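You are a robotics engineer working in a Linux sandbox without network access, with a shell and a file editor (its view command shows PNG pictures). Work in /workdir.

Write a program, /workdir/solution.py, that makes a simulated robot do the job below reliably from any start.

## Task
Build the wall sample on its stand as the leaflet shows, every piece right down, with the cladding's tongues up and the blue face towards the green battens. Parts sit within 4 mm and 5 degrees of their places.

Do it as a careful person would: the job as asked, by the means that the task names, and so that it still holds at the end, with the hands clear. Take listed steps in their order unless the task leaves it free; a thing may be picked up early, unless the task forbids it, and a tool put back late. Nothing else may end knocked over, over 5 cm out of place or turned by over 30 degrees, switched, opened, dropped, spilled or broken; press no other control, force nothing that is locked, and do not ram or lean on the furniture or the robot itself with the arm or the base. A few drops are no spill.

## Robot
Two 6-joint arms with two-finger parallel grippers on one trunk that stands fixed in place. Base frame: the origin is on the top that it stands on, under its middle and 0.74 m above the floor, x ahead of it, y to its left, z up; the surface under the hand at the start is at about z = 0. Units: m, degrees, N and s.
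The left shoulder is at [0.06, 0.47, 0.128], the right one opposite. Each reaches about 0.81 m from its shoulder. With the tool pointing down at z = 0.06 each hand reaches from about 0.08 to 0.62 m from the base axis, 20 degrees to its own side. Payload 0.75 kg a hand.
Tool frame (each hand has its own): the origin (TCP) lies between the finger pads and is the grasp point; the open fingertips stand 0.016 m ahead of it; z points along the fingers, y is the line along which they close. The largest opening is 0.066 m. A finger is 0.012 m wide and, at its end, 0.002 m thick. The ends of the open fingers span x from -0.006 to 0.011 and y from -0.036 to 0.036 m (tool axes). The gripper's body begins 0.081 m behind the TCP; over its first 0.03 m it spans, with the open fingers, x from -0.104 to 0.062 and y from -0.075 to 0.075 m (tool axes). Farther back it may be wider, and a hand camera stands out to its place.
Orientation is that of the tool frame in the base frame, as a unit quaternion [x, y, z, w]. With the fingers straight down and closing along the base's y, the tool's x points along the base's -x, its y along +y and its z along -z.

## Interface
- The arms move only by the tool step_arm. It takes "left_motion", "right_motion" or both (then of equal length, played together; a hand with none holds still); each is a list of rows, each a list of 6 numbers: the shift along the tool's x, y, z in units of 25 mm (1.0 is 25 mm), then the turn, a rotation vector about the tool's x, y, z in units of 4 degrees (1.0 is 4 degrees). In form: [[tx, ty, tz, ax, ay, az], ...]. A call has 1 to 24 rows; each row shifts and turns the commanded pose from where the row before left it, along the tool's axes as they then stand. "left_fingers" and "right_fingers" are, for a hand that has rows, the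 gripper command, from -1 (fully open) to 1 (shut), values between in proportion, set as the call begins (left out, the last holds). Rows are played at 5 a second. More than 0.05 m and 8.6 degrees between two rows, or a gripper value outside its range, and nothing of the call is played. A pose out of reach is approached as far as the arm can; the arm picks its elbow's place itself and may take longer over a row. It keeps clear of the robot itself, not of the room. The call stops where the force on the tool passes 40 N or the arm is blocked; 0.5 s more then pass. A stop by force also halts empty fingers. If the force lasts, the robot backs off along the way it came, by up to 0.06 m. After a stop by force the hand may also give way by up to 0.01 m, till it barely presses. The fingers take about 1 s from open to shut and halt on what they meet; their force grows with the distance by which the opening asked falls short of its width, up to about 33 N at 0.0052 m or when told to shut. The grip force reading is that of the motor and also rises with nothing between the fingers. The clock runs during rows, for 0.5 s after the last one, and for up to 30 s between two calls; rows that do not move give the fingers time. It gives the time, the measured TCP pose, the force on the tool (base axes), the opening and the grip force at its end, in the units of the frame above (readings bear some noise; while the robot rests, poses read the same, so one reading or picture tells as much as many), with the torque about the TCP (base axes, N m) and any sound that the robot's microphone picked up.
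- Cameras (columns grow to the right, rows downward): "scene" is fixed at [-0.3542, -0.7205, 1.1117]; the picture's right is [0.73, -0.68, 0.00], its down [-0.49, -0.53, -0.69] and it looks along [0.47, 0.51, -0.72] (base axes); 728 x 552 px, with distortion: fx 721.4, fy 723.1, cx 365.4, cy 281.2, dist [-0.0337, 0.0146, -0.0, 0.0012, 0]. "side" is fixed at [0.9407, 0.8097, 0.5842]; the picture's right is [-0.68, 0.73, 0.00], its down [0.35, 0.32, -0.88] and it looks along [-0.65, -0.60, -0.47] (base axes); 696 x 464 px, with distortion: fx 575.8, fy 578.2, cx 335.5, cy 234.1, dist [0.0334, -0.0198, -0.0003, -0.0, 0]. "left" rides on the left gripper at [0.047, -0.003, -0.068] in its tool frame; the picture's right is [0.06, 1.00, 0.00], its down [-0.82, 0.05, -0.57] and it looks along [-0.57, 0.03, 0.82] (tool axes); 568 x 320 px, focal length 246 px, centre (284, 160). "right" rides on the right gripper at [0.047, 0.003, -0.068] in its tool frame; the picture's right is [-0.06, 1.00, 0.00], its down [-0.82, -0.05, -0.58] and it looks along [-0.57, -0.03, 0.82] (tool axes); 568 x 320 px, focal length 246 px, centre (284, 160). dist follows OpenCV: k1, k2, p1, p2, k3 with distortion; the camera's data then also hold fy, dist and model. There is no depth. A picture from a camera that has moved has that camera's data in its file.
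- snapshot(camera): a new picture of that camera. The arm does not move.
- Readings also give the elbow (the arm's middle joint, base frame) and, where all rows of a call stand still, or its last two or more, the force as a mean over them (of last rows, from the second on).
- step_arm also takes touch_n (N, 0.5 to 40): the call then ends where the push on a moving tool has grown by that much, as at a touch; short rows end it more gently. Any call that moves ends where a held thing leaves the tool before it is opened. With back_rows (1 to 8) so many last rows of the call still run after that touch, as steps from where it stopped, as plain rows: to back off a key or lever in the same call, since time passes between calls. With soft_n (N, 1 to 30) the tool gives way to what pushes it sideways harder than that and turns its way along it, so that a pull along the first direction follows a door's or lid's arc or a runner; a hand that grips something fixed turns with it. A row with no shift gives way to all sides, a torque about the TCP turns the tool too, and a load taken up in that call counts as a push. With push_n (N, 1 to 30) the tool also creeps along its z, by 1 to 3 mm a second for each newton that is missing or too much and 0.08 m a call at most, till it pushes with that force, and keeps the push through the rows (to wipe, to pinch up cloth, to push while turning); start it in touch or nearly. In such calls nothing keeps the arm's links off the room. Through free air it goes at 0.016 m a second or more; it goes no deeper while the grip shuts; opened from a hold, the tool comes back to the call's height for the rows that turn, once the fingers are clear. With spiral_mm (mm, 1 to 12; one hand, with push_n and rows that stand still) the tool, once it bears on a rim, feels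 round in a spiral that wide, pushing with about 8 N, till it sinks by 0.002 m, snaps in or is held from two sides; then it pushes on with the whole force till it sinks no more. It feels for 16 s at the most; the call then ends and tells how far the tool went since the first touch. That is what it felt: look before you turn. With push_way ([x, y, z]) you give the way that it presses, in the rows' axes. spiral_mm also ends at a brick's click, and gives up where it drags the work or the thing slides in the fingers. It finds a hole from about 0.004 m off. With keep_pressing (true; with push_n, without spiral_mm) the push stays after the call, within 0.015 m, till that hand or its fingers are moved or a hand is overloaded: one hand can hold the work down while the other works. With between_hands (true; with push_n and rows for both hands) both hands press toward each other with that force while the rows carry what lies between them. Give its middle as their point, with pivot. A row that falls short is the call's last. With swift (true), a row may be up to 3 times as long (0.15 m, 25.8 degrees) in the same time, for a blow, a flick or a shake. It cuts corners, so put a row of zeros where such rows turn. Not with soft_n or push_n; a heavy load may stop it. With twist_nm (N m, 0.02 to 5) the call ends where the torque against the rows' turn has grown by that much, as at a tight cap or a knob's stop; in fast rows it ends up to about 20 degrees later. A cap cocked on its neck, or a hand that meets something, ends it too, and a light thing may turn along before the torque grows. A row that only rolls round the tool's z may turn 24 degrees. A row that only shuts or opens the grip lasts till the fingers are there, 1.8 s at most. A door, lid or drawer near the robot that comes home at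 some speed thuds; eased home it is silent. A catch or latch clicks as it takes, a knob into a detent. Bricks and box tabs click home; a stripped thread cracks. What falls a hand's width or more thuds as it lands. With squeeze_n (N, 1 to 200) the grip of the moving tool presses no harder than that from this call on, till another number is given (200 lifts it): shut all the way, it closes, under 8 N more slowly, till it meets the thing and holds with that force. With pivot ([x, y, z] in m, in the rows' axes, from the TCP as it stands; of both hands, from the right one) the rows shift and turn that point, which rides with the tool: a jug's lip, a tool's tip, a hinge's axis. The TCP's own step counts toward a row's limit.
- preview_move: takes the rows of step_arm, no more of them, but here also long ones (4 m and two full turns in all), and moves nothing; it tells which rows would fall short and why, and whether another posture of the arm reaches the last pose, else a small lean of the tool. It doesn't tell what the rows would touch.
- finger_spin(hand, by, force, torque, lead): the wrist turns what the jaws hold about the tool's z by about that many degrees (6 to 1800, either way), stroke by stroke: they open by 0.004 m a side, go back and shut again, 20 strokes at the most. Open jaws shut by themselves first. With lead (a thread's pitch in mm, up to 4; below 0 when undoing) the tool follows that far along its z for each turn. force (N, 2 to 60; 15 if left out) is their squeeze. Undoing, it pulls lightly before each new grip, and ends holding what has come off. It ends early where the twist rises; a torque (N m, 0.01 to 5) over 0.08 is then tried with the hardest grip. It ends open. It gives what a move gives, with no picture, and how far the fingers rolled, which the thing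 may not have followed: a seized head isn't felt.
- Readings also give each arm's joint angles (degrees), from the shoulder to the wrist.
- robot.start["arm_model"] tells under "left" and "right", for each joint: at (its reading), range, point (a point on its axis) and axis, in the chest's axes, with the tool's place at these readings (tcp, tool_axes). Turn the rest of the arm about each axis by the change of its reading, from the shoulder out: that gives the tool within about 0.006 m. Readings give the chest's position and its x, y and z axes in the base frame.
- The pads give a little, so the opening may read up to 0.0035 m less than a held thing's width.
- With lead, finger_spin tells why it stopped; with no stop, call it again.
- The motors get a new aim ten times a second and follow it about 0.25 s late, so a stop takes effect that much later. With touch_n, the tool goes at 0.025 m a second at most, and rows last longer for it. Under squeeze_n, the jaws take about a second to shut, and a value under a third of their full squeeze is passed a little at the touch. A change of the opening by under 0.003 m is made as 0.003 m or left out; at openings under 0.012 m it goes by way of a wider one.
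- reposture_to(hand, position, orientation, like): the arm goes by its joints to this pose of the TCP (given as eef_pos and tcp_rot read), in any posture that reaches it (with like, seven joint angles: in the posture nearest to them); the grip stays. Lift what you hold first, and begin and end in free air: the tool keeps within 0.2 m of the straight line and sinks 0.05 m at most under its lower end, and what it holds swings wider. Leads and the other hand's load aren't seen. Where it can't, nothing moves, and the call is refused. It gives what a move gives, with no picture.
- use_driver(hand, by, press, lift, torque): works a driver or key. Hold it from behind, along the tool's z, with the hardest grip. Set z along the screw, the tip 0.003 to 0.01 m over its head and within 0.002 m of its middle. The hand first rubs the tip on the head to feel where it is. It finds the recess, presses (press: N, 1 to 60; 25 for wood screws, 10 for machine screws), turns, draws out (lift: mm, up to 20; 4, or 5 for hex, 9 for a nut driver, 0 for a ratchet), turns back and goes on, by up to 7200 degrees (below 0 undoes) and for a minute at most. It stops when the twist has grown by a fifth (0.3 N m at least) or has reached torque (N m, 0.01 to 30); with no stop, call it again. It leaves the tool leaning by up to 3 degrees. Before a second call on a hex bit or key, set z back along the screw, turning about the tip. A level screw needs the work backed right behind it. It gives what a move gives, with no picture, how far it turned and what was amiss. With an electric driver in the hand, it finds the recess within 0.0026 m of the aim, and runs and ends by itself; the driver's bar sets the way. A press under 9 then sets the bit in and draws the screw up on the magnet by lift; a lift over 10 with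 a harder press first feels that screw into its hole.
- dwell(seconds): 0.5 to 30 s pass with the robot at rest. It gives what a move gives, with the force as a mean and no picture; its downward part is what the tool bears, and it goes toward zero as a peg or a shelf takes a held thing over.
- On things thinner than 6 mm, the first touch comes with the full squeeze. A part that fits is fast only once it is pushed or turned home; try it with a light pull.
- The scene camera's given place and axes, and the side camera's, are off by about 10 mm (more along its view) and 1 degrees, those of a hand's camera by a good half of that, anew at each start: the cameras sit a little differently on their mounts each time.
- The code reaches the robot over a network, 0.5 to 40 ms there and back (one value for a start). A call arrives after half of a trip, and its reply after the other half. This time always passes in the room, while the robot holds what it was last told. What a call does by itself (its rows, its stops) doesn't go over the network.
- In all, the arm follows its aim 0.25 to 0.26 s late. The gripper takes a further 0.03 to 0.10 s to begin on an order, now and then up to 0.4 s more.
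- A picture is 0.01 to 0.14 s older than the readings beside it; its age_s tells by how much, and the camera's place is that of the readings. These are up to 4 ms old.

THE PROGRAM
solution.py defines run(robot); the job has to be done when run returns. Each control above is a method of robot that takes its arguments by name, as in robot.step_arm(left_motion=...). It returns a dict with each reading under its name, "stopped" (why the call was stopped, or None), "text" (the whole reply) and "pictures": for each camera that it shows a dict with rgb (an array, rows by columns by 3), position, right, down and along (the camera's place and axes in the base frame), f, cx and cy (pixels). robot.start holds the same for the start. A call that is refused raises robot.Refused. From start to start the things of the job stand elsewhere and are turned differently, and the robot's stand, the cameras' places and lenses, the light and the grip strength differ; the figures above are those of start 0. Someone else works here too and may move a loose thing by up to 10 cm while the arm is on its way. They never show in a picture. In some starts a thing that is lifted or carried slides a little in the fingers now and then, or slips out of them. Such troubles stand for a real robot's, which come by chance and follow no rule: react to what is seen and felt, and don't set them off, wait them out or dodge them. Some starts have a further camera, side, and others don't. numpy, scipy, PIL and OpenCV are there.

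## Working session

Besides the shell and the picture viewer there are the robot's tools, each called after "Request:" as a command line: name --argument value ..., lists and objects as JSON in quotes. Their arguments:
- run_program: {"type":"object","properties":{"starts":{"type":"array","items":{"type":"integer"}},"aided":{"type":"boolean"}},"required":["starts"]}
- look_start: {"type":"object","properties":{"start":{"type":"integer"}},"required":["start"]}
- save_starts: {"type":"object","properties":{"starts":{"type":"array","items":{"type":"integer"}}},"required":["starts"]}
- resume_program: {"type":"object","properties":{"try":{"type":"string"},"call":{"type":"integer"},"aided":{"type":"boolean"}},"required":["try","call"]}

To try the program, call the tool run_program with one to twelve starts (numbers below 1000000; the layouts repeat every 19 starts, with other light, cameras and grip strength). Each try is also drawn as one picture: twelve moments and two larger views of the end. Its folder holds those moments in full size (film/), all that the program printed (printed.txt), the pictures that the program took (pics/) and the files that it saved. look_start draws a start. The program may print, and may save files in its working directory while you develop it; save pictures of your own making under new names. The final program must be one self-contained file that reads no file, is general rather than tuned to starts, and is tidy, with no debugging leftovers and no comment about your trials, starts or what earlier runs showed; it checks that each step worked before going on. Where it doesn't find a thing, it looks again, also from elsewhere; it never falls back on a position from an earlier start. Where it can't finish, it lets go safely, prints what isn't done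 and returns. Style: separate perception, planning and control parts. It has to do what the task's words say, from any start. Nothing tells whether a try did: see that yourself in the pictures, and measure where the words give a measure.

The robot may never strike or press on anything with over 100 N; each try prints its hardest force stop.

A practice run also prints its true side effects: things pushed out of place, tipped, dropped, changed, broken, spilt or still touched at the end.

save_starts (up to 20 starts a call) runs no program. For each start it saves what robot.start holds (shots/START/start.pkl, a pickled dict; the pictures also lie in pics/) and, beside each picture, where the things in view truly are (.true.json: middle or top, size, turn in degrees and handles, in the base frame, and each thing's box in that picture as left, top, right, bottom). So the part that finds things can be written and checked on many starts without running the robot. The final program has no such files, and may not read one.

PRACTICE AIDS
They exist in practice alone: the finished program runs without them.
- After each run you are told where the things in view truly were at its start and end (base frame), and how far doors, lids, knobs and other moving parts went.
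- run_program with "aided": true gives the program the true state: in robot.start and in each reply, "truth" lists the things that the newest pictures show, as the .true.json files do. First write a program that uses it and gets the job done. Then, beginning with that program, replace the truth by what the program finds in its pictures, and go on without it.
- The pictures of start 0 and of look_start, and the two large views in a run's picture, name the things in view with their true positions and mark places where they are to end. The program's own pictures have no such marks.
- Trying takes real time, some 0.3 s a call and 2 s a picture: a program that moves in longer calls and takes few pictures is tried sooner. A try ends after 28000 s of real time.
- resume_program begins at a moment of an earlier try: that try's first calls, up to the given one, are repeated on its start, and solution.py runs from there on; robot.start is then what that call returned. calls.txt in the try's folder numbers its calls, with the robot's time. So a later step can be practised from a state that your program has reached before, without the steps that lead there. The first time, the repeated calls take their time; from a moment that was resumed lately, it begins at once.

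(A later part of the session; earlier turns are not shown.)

View /workdir/tmp/a.png

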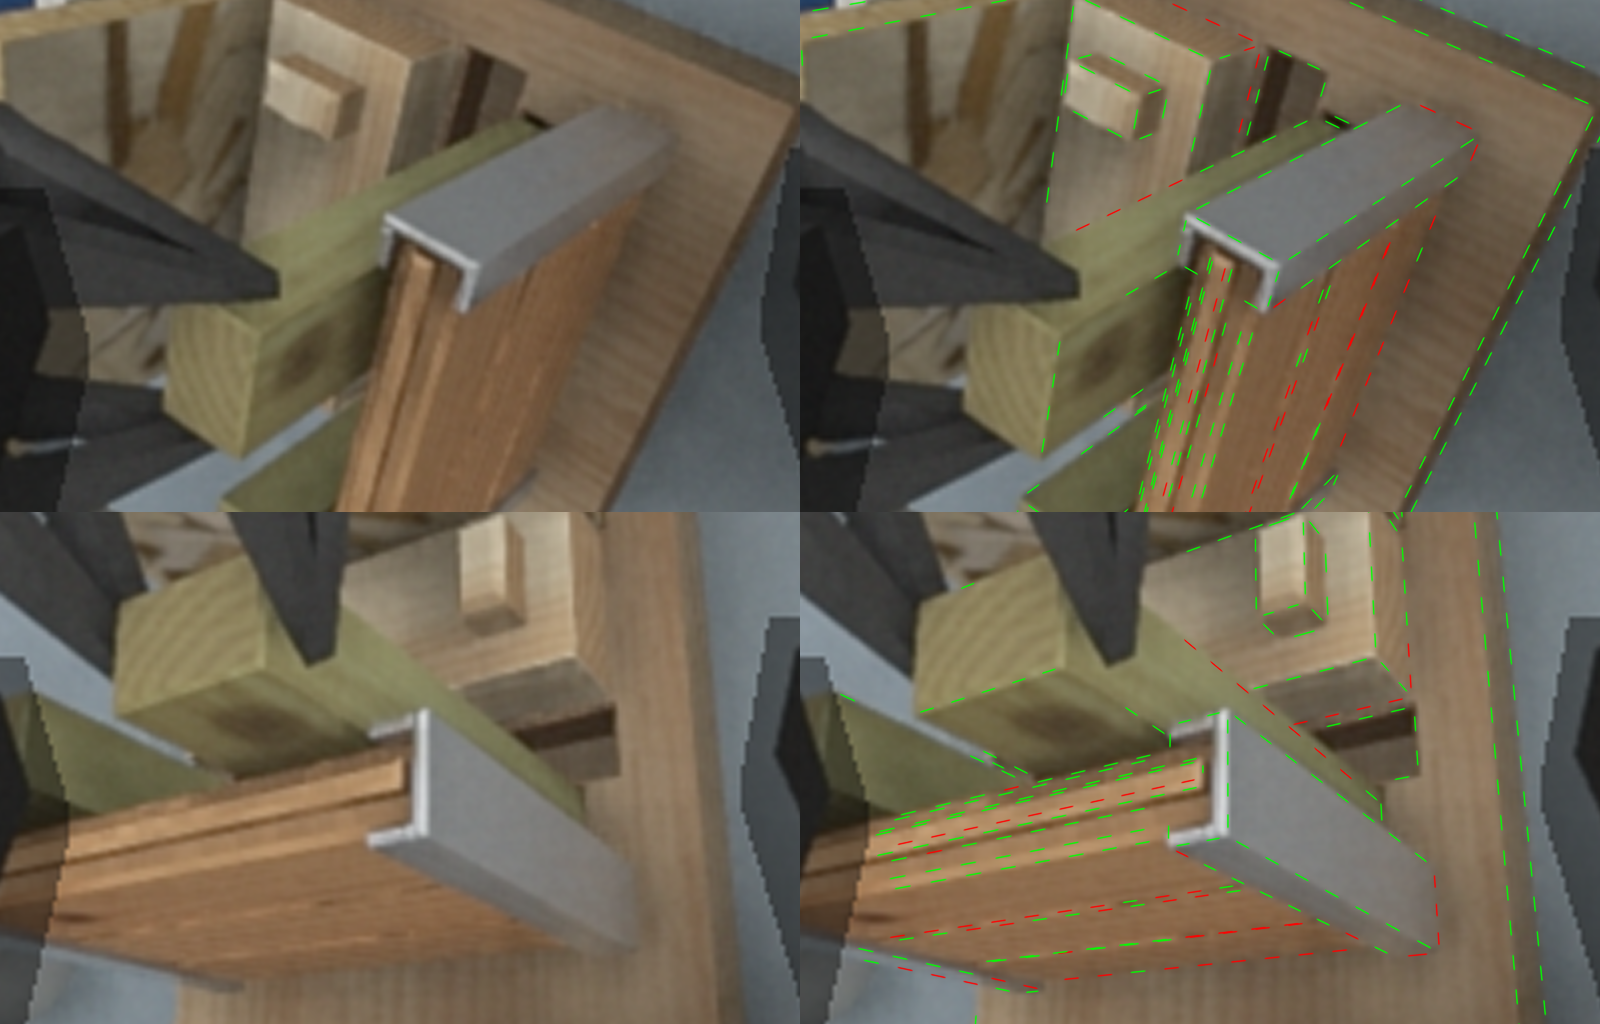

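```bash
cd /workdir; wc -l src/*.py; ls runs | tail -20
```

```text
  242 src/10_geometry.py
  152 src/20_things.py
  139 src/30_belief.py
  211 src/35_edges.py
  117 src/40_search.py
  210 src/45_scene.py
  253 src/50_plan.py
  115 src/55_route.py
   58 src/57_view.py
   97 src/60_control.py
  224 src/65_skills.py
  156 src/70_job.py
 1974 total
012_start12
012_start13
012_start14
012_start15
012_start16
012_start17
012_start18
013_start16
013_start3
014_start16
014_start3
015_start16
015_start3
015_start9
016_start12
016_start16
016_start3
016_start4
016_start5
016_start9
```

```bash
cd /workdir; cat src/00* 2>/dev/null; cat src/10_geometry.py src/20_things.py src/30_belief.py
```

```text
"""Builds the wall sample on its stand, using both arms and their hand cameras.

The file has five parts:
  models      poses, boxes, the shapes of the things and the arms' kinematics
  perception  finds the things by colour, then tracks their edges and calibrates the arms on them
  planning    grasps, regrasps on the table, viewpoints and collision-free routes
  control     moves the soft joints to where they are wanted
  job         the leaflet's steps, each one checked before the next
Lengths are in metres and angles in radians; tables of dimensions are in millimetres and degrees.
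"""
from contextlib import suppress
from copy import copy
from dataclasses import dataclass, replace
from functools import cache

import cv2
import numpy as np
from scipy.ndimage import maximum_filter
from scipy.spatial.transform import Rotation

MM = 1e-3
DEG = np.pi / 180
X, Y, Z = 0, 1, 2


# ======================================================================================
# Models
# ======================================================================================

def shift(offset):
    """Poses that only translate; like turn(), it takes whole arrays."""
    offset = np.asarray(offset, float)
    pose = np.tile(np.eye(4), offset.shape[:-1] + (1, 1))
    pose[..., :3, 3] = offset
    return pose


def turn(axis, angle):
    angle = np.asarray(angle, float)
    i, j = (axis + 1) % 3, (axis + 2) % 3
    pose = np.tile(np.eye(4), angle.shape + (1, 1))
    pose[..., i, i] = pose[..., j, j] = np.cos(angle)
    pose[..., j, i] = np.sin(angle)
    pose[..., i, j] = -np.sin(angle)
    return pose


def raised(height):
    return shift(np.multiply.outer(height, [0, 0, 1]))


def inverse(pose):
    result = np.zeros_like(pose)
    result[..., :3, :3] = pose[..., :3, :3].swapaxes(-1, -2)
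    result[..., :3, 3:] = -result[..., :3, :3] @ pose[..., :3, 3:]
    result[..., 3, 3] = 1
    return result


def transform(pose, points):
    return points @ pose[..., :3, :3].swapaxes(-1, -2) + pose[..., None, :3, 3]


def pose_of(vector):
    """The pose of six numbers: a translation, then a rotation vector."""
    pose = shift(vector[:3])
    pose[:3, :3] = cv2.Rodrigues(np.array(vector[3:], float))[0]
    return pose


def vector_of(pose):
    return np.r_[pose[:3, 3], Rotation.from_matrix(pose[:3, :3]).as_rotvec()]


def adjoint(pose):
    """Turns a small motion in the axes of pose into a twist about the base origin."""
    rotation = pose[:3, :3]
    return np.block([[rotation, np.cross(pose[:3, 3], rotation.T).T], [np.zeros((3, 3)), rotation]])


def norm(vectors):
    return np.linalg.norm(vectors, axis=-1)


def spread(mm, degrees):
    """Standard deviations of a pose, along and about its three axes."""
    return np.r_[np.broadcast_to(mm, 3) * MM, np.broadcast_to(degrees, 3) * DEG]




@dataclass
class Boxes:
    """Oriented boxes: poses (..., n, 4, 4) of their middles and half sizes (n, 3)."""
    poses: np.ndarray
    halves: np.ndarray

    @staticmethod
    def of(*limits):
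        """From rows of (x0, x1, y0, y1, z0, z1) in millimetres."""
        limits = np.reshape(limits, (-1, 3, 2)) * MM
        return Boxes(shift(limits.mean(2)), np.abs(limits[..., 1] - limits[..., 0]) / 2)

    @staticmethod
    def join(groups):
        return Boxes(np.concatenate([g.poses for g in groups], -3), np.concatenate([g.halves for g in groups]))

    def __getitem__(self, which):
        return Boxes(self.poses[..., which, :, :], self.halves[which])

    def at(self, pose):
        return Boxes(pose[..., None, :, :] @ self.poses, self.halves)

    def grown(self, margin):
        return Boxes(self.poses, self.halves + margin)

    def corners(self):
        return transform(self.poses, CORNERS * self.halves[:, None])

    def bottom(self):
        depth = (np.abs(self.poses[..., 2, :3]) * self.halves).sum(-1)
        return (self.poses[..., 2, 3] - depth).min(-1)

    def top(self):
        return self.corners()[..., 2].max((-1, -2))

    def edges(self):
        pairs = [(a, b) for a in range(8) for b in range(a) if bin(a ^ b).count("1") == 1]
        return self.corners()[:, pairs].reshape(-1, 2, 3)

    def local(self, points):
        """Coordinates (3, boxes, points) of points in the axes of each box."""
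        to_local = inverse(self.poses).swapaxes(0, 1)[:3]
        return to_local[..., :3] @ points.T + to_local[..., 3:]

    def distance(self, points):
        """Signed distance of each point from the nearest box, taken along that box's axes."""
        return (np.abs(self.local(points)) - self.halves.T[..., None]).max(0).min(0)

    def hide(self, eye, points):
        """Which points the boxes hide from the eye."""
        start = self.local(points)
        ray = self.local(eye[None]) - start + 1e-12
        middle, reach = -start / ray, self.halves.T[..., None] / np.abs(ray)
        enter, leave = (middle - reach).max(0), (middle + reach).min(0)
        return ((leave > np.maximum(enter, 0)) & (enter < 1)).any(0)

    def gap(self, others, enough=0.06):
        """Least separation from the other boxes (negative in overlap), for each leading index."""
        mine = self.poses.reshape(-1, len(self.halves), 4, 4)
        outside = np.maximum(np.abs(others.local(mine[..., :3, 3].reshape(-1, 3))) - others.halves.T[..., None], 0)
        rough = np.square(outside).sum(0).reshape(len(others.halves), len(mine), len(self.halves))
        other, case, box = np.nonzero(rough < (norm(self.halves) + enough) ** 2)
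        gaps = separation(inverse(others.poses)[other] @ mine[case, box], others.halves[other], self.halves[box])
        least = np.full(len(mine), enough)
        np.minimum.at(least, case, gaps)
        return least.reshape(self.poses.shape[:-3])


def separation(poses, half_a, half_b):
    """Separating-axis distance between boxes at the origin and boxes at poses."""
    rotation, offset = poses[:, :3, :3], poses[:, :3, 3]
    size = np.abs(rotation)
    face_a = np.abs(offset) - half_a - (size * half_b[:, None]).sum(2)
    face_b = np.abs((rotation * offset[..., None]).sum(1)) - half_b - (size * half_a[..., None]).sum(1)
    i, j = [1, 2, 0], [2, 0, 1]
    across = (np.abs(offset[:, j, None] * rotation[:, i] - offset[:, i, None] * rotation[:, j])
              - half_a[:, i, None] * size[:, j] - half_a[:, j, None] * size[:, i]
              - half_b[:, None, i] * size[:, :, j] - half_b[:, None, j] * size[:, :, i])
    across = (across - 1e-6) / np.sqrt(np.maximum(1 - size ** 2, 1e-12))
    return np.maximum(np.maximum(face_a, face_b).max(1), across.max((1, 2)))


# ---- The arms ------------------------------------------------------------------------

HANDS = ("left", "right")
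ELBOW = np.array([0.06, 0, 0.3])
FOREARM, WRIST_TO_TCP = 0.3, 0.2
FULL_OPENING = 0.066
JOINT_RANGE = np.array([[-62, 76], [-85, 68], [22, 165], [-150, 150], [15, 121], [-166, 166]]) * DEG

ARM_FOOT = Boxes.of((-100, 100, -100, 100, -128, -104), (-210, -60, -60, 60, -128, -70), (-70, 70, -70, 70, -104, 35))
UPPER_ARM = Boxes.of((-28, 28, -45, 45, 40, 270), (-28, 90, -45, 45, 270, 330))
LOWER_ARM = Boxes.of((-32, 32, -38, 38, -25, 262))
PALM = Boxes.of((-25, 25, -75, 75, -100, -72), (25, 62, -11, 11, -92, -69), (-110, -25, -27, 27, -138, -88),
                (-35, 35, -35, 35, -230, -100))
FINGER = ((-7, 10, 4.5, 6, 16), (-10, 11, 7.5, -2, 6), (-14, 14, 11, -10, -2), (-18, 18, 15, -21, -10),
          (-22, 22, 19, -32, -21), (-25, 25, 22, -50, -32), (-29, 29, 26, -72, -50))
MAST = Boxes.of((-55, 48, -48, 48, 0, 90), (-120, 25, -30, 30, 90, 330), (-260, -25, -90, 90, 330, 900))


def finger_boxes(opening):
    half = opening / 2 / MM
    return Boxes.of(*[(x0, x1, side * half, side * (half + thick), z0, z1)
                      for x0, x1, thick, z0, z1 in FINGER for side in (-1, 1)])


def hand_boxes(opening):
    return Boxes.join([finger_boxes(opening), PALM])


def link_frames(shoulder, q):
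    """Frames after each joint, the last one moved on to the TCP, for joint angles (..., 6)."""
    waist = shift(shoulder) @ turn(Z, q[..., 0])
    upper = waist @ turn(Y, q[..., 1])
    elbow = upper @ shift(ELBOW) @ turn(Y, q[..., 2])
    lower = elbow @ turn(Z, q[..., 3])
    wrist = lower @ raised(FOREARM) @ turn(Y, q[..., 4])
    return waist, upper, elbow, lower, wrist, wrist @ turn(Z, q[..., 5]) @ raised(WRIST_TO_TCP)


def joint_angles(shoulder, tool):
    """Inverse kinematics, elbow up; a pose out of reach gives an elbow outside JOINT_RANGE."""
    wrist = tool[..., :3, 3] - WRIST_TO_TCP * tool[..., :3, 2] - shoulder
    upper, crook = norm(ELBOW), np.arctan2(ELBOW[0], ELBOW[2])
    bend = np.arccos(np.clip((norm(wrist) ** 2 - upper ** 2 - FOREARM ** 2) / (2 * upper * FOREARM), -1, 1))
    lean = (np.arctan2(norm(wrist[..., :2]), wrist[..., 2])
            - np.arctan2(FOREARM * np.sin(bend), upper + FOREARM * np.cos(bend)))
    waist = np.arctan2(wrist[..., 1], wrist[..., 0])
    rest = turn(Y, -lean - bend) @ turn(Z, -waist) @ tool
    return np.stack([waist, lean - crook, bend + crook, np.arctan2(rest[..., 1, 2], rest[..., 0, 2]),
                     np.arccos(np.clip(rest[..., 2, 2], -1, 1)), np.arctan2(rest[..., 2, 1], -rest[..., 2, 0])], -1)


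def mirrored(hand, q):
    """The posture of this hand that mirrors a posture of the right one."""
    return q * [-1, 1, 1, -1, 1, -1] if hand == "left" else q


def read_pose(reply, hand):
    pose = shift(reply[f"{hand}_eef_pos"])
    pose[:3, :3] = Rotation.from_quat(reply[f"{hand}_tcp_rot"]).as_matrix()
    return pose


def camera_pose(picture):
    pose = shift(picture["position"])
    pose[:3, :3] = Rotation.from_matrix(np.c_[picture["right"], picture["down"], picture["along"]]).as_matrix()
    return pose


# ---- The things ----------------------------------------------------------------------
# Each kind is drawn upright, with the origin in the middle of its underside.

TABLE, DARK, WHITE, PINE, CEDAR, WOOL, GREEN, BROWN, BLUE = range(9)

HALF_TURN = turn(Z, np.pi)
UPRIGHT = np.eye(4)
ON_FACE = [turn(Y, np.pi / 2), turn(Y, -np.pi / 2)]
ON_SIDE = [turn(X, np.pi / 2), turn(X, -np.pi / 2)]
UPSIDE_DOWN = turn(X, np.pi)


def outline(x0, x1, y0, y1, z):
    ring = np.array([(x0, y0, z), (x1, y0, z), (x1, y1, z), (x0, y1, z)]) * MM
    return np.stack([ring, np.roll(ring, 1, 0)], 1)


def prism(half_profile, half_length):
    """The edges of a bar along y, from one half of its (x, z) profile."""
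    profile = np.r_[half_profile, np.multiply(half_profile, [-1, 1])[::-1]]
    near, far = (np.insert(profile, Y, y, 1) * MM for y in (-half_length, half_length))
    return np.concatenate([np.stack(pair, 1) for pair in ((near, far), (near, np.roll(near, 1, 0)), (far, np.roll(far, 1, 0)))])


class Kind:
    """The shape of a thing, with what the cameras and the fingers can use of it.

    colours  one for each box
    marks    outlines of slots and holes
    rests    the ways it can lie on the table
    grips    (closing axis, width, points between the pads)
    twins    the turns about its middle that leave it as it was
    bulk     further boxes that take up room but have no edges to go by
    core     for a chamfered thing, boxes that lie inside it; its marks are then all of its edges
    """

    def __init__(self, name, boxes, colours, marks=(), rests=(UPRIGHT,), grips=(), twins=(UPRIGHT, HALF_TURN), bulk=(), core=None):
        self.name, self.boxes, self.colours, self.grips = name, boxes, np.array(colours), grips
        self.solid = Boxes.join([boxes, Boxes.of(*bulk)])
        self.height, self.volume = boxes.top(), 8 * boxes.halves.prod(1).sum()
        self.middle = boxes.poses[0, :3, 3] * [0, 0, 1]
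        self.twins = [shift(self.middle) @ twin @ shift(-self.middle) for twin in twins]
        self.rests = [self.laid(rest) for rest in rests]
        self.core = core or boxes
        edges = np.concatenate(marks if core else [boxes.edges(), *marks])
        self.edges = edges[np.unique(np.c_[edges.sum(1), np.abs(edges[:, 0] - edges[:, 1])].round(5),
                                     axis=0, return_index=True)[1]]
        spots = np.array([np.roll([side, a, b], axis) for axis in (X, Y, Z) for side in (-1, 1)
                          for a in (-0.6, 0, 0.6) for b in (-0.6, 0, 0.6)])
        self.skin = transform(boxes.poses, spots * (boxes.halves[:, None] + 0.5 * MM)).reshape(-1, 3)
        self.skin_colours = np.repeat(colours, len(spots))

    def laid(self, rotation):
        """The pose with this rotation that rests on z = 0 with its middle over the origin."""
        pose = rotation @ shift(-self.middle)
        return raised(-self.solid.at(pose).bottom()) @ pose

    def same(self, a, b):
        return any(np.allclose(a @ twin, b, atol=1e-4) for twin in self.twins)

    def centre(self, pose):
        return transform(pose, self.middle[None])[..., 0, :]

    def footing(self, pose):
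        """A level frame under the thing's middle, at the height of its lowest corner."""
        return shift([*self.centre(pose)[:2], self.boxes.at(pose).bottom()])

    def lookalikes(self, pose):
        """Poses that could be taken for this one: rolled over, turned end for end or slid along its length."""
        length = self.boxes.halves[0].argmax()
        ups = np.array([(rest @ twin)[2, :3] for rest in self.rests for twin in self.twins])
        moves = [turn(length, np.pi / 2), turn(length, -np.pi / 2), turn(length, np.pi), turn(np.abs(pose[2, :3]).argmax(), np.pi),
                 shift(np.eye(3)[length] * 0.015), shift(np.eye(3)[length] * -0.015)]
        found = [pose]
        for other in pose @ shift(self.middle) @ moves @ shift(-self.middle):
            other = raised(self.boxes.at(pose).bottom() - self.boxes.at(other).bottom()) @ other
            if (ups @ other[2, :3]).max() > 0.7 and not any(self.same(other, earlier) for earlier in found):
                found.append(other)
        return found[1:]

    def propped(self, pose):
        """Poses of a lying thing with one end or both on something low."""
        across = np.cross([0, 0, 1], pose[:3, self.boxes.halves[0].argmax()])
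        for angle, lift in ((12, 0), (-12, 0), (25, 0), (-25, 0), (0, 30)) if norm(across) > 0.9 else ((0, 20),):
            tipped = shift(self.centre(pose)) @ pose_of(np.r_[0, 0, 0, across * angle * DEG]) @ shift(-self.centre(pose)) @ pose
            yield raised(lift * MM - self.boxes.at(tipped).bottom()) @ tipped

    def levelled(self, pose):
        """The nearest pose in which the thing lies flat on the table, and the angle by which it differs."""
        up = pose[2, :3]
        axis = np.sign(up) * (np.arange(3) == np.abs(up).argmax())
        angle = np.arccos(min(axis @ up, 1))
        rotation = shift(-pose[:3, 3]) @ pose @ pose_of(np.r_[0, 0, 0, np.cross(axis, up) / np.sinc(angle / np.pi)])
        return shift(self.centre(pose) * [1, 1, 0]) @ self.laid(rotation), angle


def block(x, y, z0, z1):
    return -x / 2, x / 2, -y / 2, y / 2, z0, z1


def sheet_grips(thickness, height):
    return [(X, thickness, [(0, y, height - depth) for y in (0, -18, 18) for depth in (22, 14, 7)])]


ALL_TWINS = (UPRIGHT, HALF_TURN, UPSIDE_DOWN, HALF_TURN @ UPSIDE_DOWN)
SHEET_RESTS = (UPRIGHT, ON_SIDE[0], ON_FACE[0])

PLASTER = Kind("plasterboard", Boxes.of(block(12.5, 152, 0, 120)), [WHITE], rests=SHEET_RESTS,
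               grips=sheet_grips(12.5, 120), twins=ALL_TWINS)
STRAND = Kind("strand board", Boxes.of(block(15, 152, 0, 157)), [PINE], rests=SHEET_RESTS,
              grips=sheet_grips(15, 157), twins=ALL_TWINS)
FIBRE = Kind("fibre board", Boxes.of((-11, 0, -76, 76, 0, 172), (0, 11, -76, 76, 0, 172)), [BROWN, BLUE],
             rests=(UPRIGHT, ON_SIDE[0], *ON_FACE), grips=sheet_grips(22, 172), twins=(UPRIGHT, UPSIDE_DOWN))
CLADDING = Kind("cladding board", Boxes.of(block(19, 152, 0, 40), block(6, 152, 40, 46)), [CEDAR, CEDAR],
                marks=[prism([(3.5, 6.5), (3.5, 0), (8.3, 0), (9.5, 1.2), (9.5, 38.3), (7.5, 40.3), (3, 40.3), (3, 45), (1.8, 46)], 76)],
                core=Boxes.of(block(19, 152, 1.2, 38.3), block(15, 152, 0, 40.3), block(6, 152, 40, 45), block(3.6, 152, 45, 46)),
                rests=(UPRIGHT, ON_FACE[0], ON_SIDE[0]),
                grips=[(X, 19, [(0, y, z) for y in (0, -20, 20, -32, 32, -48, 48) for z in (24, 33)]),
                       (Z, 46, [(x, y, 23) for y in (0, -40, 40) for x in (-10, 10)])])
BATTEN = Kind("batten", Boxes.of(block(25, 38, 0, 158)), [GREEN], rests=(UPRIGHT, ON_FACE[0], ON_SIDE[0]),
              grips=[(Y, 38, [(x, 0, z) for z in (140, 148, 154, 110) for x in (0, -6, 6)]),
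                     (X, 25, [(0, 0, z) for z in (140, 148, 154, 110)])],
              twins=ALL_TWINS)
INSULATION = Kind("insulation block", Boxes.of(block(58, 60.5, 0, 118)), [WOOL], rests=(UPRIGHT, ON_FACE[0], ON_SIDE[0]),
                  grips=[(axis, width, [(0, 0, z) for z in (108, 85)]) for axis, width in ((X, 58), (Y, 60.5))],
                  twins=ALL_TWINS)
STUD = Kind("stud", Boxes.of(block(58, 45, 0, 120), block(30, 16, 120, 146)), [PINE, PINE],
            rests=(UPRIGHT, ON_FACE[0], ON_SIDE[0]),
            grips=[(Y, 16, [(0, 0, 139), (0, 0, 142)]), (X, 30, [(0, 0, 139), (0, 0, 142)]),
                   (Y, 45, [(0, 0, 105), (0, 0, 80)]), (X, 58, [(0, 0, 105), (0, 0, 80)])])
PLATE = Kind("top plate", Boxes.of(block(58, 152, 0, 30)), [PINE],
             marks=[outline(-16, 16, 44.5 * s, 62 * s, z) for s in (-1, 1) for z in (0, 30)],
             rests=(UPRIGHT, ON_FACE[0], ON_SIDE[0]),
             grips=[(X, 58, [(0, y, 21) for y in (0, -20, 20, -45, 45)]), (Z, 30, [(0, y, 15) for y in (0, -30, 30)])],
             twins=ALL_TWINS)

STAND = Kind("stand",
             Boxes.of(block(230, 200, 0, 33.7), (-53, 5, -76, 76, 33.7, 64),
                      *[(-39, -9, 45.5 * s, 61.5 * s, 64, 80) for s in (-1, 1)],
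                      *[(61.4, 87.1, 66.3 * s, 79.5 * s, 33.7, 158) for s in (-1, 1)]),
             [PINE] * 6,
             marks=[outline(x0, x1, -76.6, 76.6, 33.7) for x0, x1 in ((-90.3, -76), (-72.3, -56.5), (8.5, 31.5))]
             + [outline(34.8, 60.5, 25.1 * s, 64.2 * s, 33.7) for s in (-1, 1)], twins=(UPRIGHT,))
RACK = Kind("rack", Boxes.of(block(250, 190, 0, 24)), [DARK])
RACK_FLOOR = 6 * MM
RACK_SLOTS = [side @ shift([x * MM, 0, RACK_FLOOR]) for side in (UPRIGHT, HALF_TURN) for x in (95, 35, -25)]
RACK_POCKETS = [shift([x * MM, y * MM, RACK_FLOOR]) @ turn(Z, yaw) for x in (-90, 90) for y in (-45, 45) for yaw in (0, np.pi / 2)]
LEAFLET = Kind("leaflet", Boxes.of((-210, 210, 0, 4, 2, 299)).at(shift([0, -0.094, 0]) @ turn(X, -27 * DEG)), [WHITE],
               twins=(UPRIGHT,), bulk=[(-208, 208, z / 2 - 86, 97 - z / 6, z - 30, z) for z in range(30, 241, 30)])
SHEETS = (FIBRE, STRAND, PLASTER)


# ======================================================================================
# Perception
# ======================================================================================

class Belief:
    """One Gaussian over everything that is uncertain: arm errors and the poses of things."""

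    def __init__(self):
        self.mean, self.cov = np.zeros(0), np.zeros((0, 0))

    def add(self, sigma):
        slot = len(self.mean) + np.arange(len(sigma))
        self.mean, self.cov = np.pad(self.mean, (0, len(sigma))), np.pad(self.cov, (0, len(sigma)))
        self.fade(slot, sigma)
        return slot

    def drop(self, slot):
        """Takes back the numbers that were added last."""
        self.mean, self.cov = self.mean[:slot[0]], self.cov[:slot[0], :slot[0]]

    def fade(self, slot, sigma, keep=0.0):
        """Keeps a share of what is known of these numbers and adds new uncertainty."""
        self.mean[slot] *= keep
        self.cov[slot] *= keep
        self.cov[:, slot] *= keep
        self.cov[slot, slot] += np.square(sigma)


class ArmModel:
    """Where an arm and its camera truly are, given the joint angles that its motors read."""

    OFFSET = np.array([1.5, 1.2, 1.2, 2.5, 2.5, 2.5]) * DEG
    DRIFT = np.array([0.07, 0.07, 0.1, 0.12, 0.12, 0.1]) * DEG
    LOAD_FLEX = np.array([0, 0.1, 0.2, 0.2, 0.2, 0.1]) * DEG
    BASE = np.array([1.5, 1.5, 1.0]) * MM
    MOUNT = spread(5, 0.7)

    def __init__(self, start, hand, belief):
        self.hand, self.belief = hand, belief
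        self.shoulder = np.add(start["arm_model"][hand]["point"][1], start["chest position"])
        self.range = np.sort(mirrored(hand, JOINT_RANGE.T), 0)
        self.nominal_mount = inverse(read_pose(start, hand)) @ camera_pose(start["pictures"][hand])
        self.offset, self.drift, self.base, self.mount = map(belief.add, (self.OFFSET, self.DRIFT, self.BASE, self.MOUNT))
        self.read(start)
        self.seen_at, self.table_shade = self.q, None

    def read(self, reply):
        self.q = joint_angles(self.shoulder, read_pose(reply, self.hand))
        self.opening = reply[f"{self.hand}_gripper_width"]

    def errors(self):
        mean = self.belief.mean
        return self.shoulder + mean[self.base], mean[self.offset] + mean[self.drift]

    def frames(self, q=None):
        shoulder, offset = self.errors()
        return link_frames(shoulder, (self.q if q is None else q) + offset)

    def pose(self, q=None):
        return self.frames(q)[-1]

    def camera_mount(self):
        return self.nominal_mount @ pose_of(self.belief.mean[self.mount])

    def solve(self, tool):
        """The joint readings at which the tool truly has this pose."""
        shoulder, offset = self.errors()
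        return joint_angles(shoulder, tool) - offset

    def slack(self, q):
        """How far the nearest joint is from the end of its range."""
        return np.minimum(q - self.range[0], self.range[1] - q).min(-1)

    def links(self, q=None):
        frames = self.frames(q)
        return Boxes.join([UPPER_ARM.at(frames[1]), LOWER_ARM.at(frames[3])])

    def foot(self):
        return ARM_FOOT.at(shift(self.shoulder))

    def boxes(self, q=None):
        return Boxes.join([self.links(q), hand_boxes(self.opening).at(self.pose(q))])

    def jacobian(self, q=None):
        """The twist of the tool for a change of each uncertain number."""
        result = np.zeros((6, len(self.belief.mean)))
        axes = [adjoint(frame)[:, 3 + axis] for frame, axis in zip(self.frames(q), (Z, Y, Y, Z, Y, Z))]
        result[:, self.offset] = result[:, self.drift] = np.transpose(axes)
        result[:3, self.base] = np.eye(3)
        return result

    def moved_to(self, q):
        """The part of the error that depends on posture fades as the posture changes."""
        keep = np.exp(-norm(q - self.seen_at) / 0.6)
        self.belief.fade(self.drift, self.DRIFT * np.sqrt(1 - keep ** 2), keep)
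        self.seen_at = q

    def load_changed(self):
        self.belief.fade(self.drift, self.LOAD_FLEX, 0.5)


class Body:
    """A thing whose pose is tracked, on the table or relative to a carrier (a hand or the stand)."""

    def __init__(self, kind, belief, pose, sigma):
        self.kind, self.belief = kind, belief
        self.slot = belief.add(sigma)
        self.put(pose, sigma)

    def put(self, pose, sigma, carrier=None, pivot=None):
        """Starts afresh from this pose; sigma holds in the axes of pivot (the thing's footing if left out)."""
        pivot = self.kind.footing(pose) if pivot is None else pivot
        self.carrier = carrier
        self.pivot = pivot if carrier is None else inverse(carrier.pose()) @ pivot
        self.rest = inverse(pivot) @ pose
        self.belief.fade(self.slot, sigma)

    def frame(self):
        local = self.pivot @ pose_of(self.belief.mean[self.slot])
        return local if self.carrier is None else self.carrier.pose() @ local

    def pose(self):
        return self.frame() @ self.rest

    def on_carrier(self):
        return inverse(self.carrier.pose()) @ self.pose()

    def boxes(self):
        return self.kind.solid.at(self.pose())

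    def jacobian(self):
        result = np.zeros((6, len(self.belief.mean))) if self.carrier is None else self.carrier.jacobian()
        result[:, self.slot] = adjoint(self.frame())
        return result

    def loosen(self, sigma):
        self.belief.fade(self.slot, sigma, 1.0)
```

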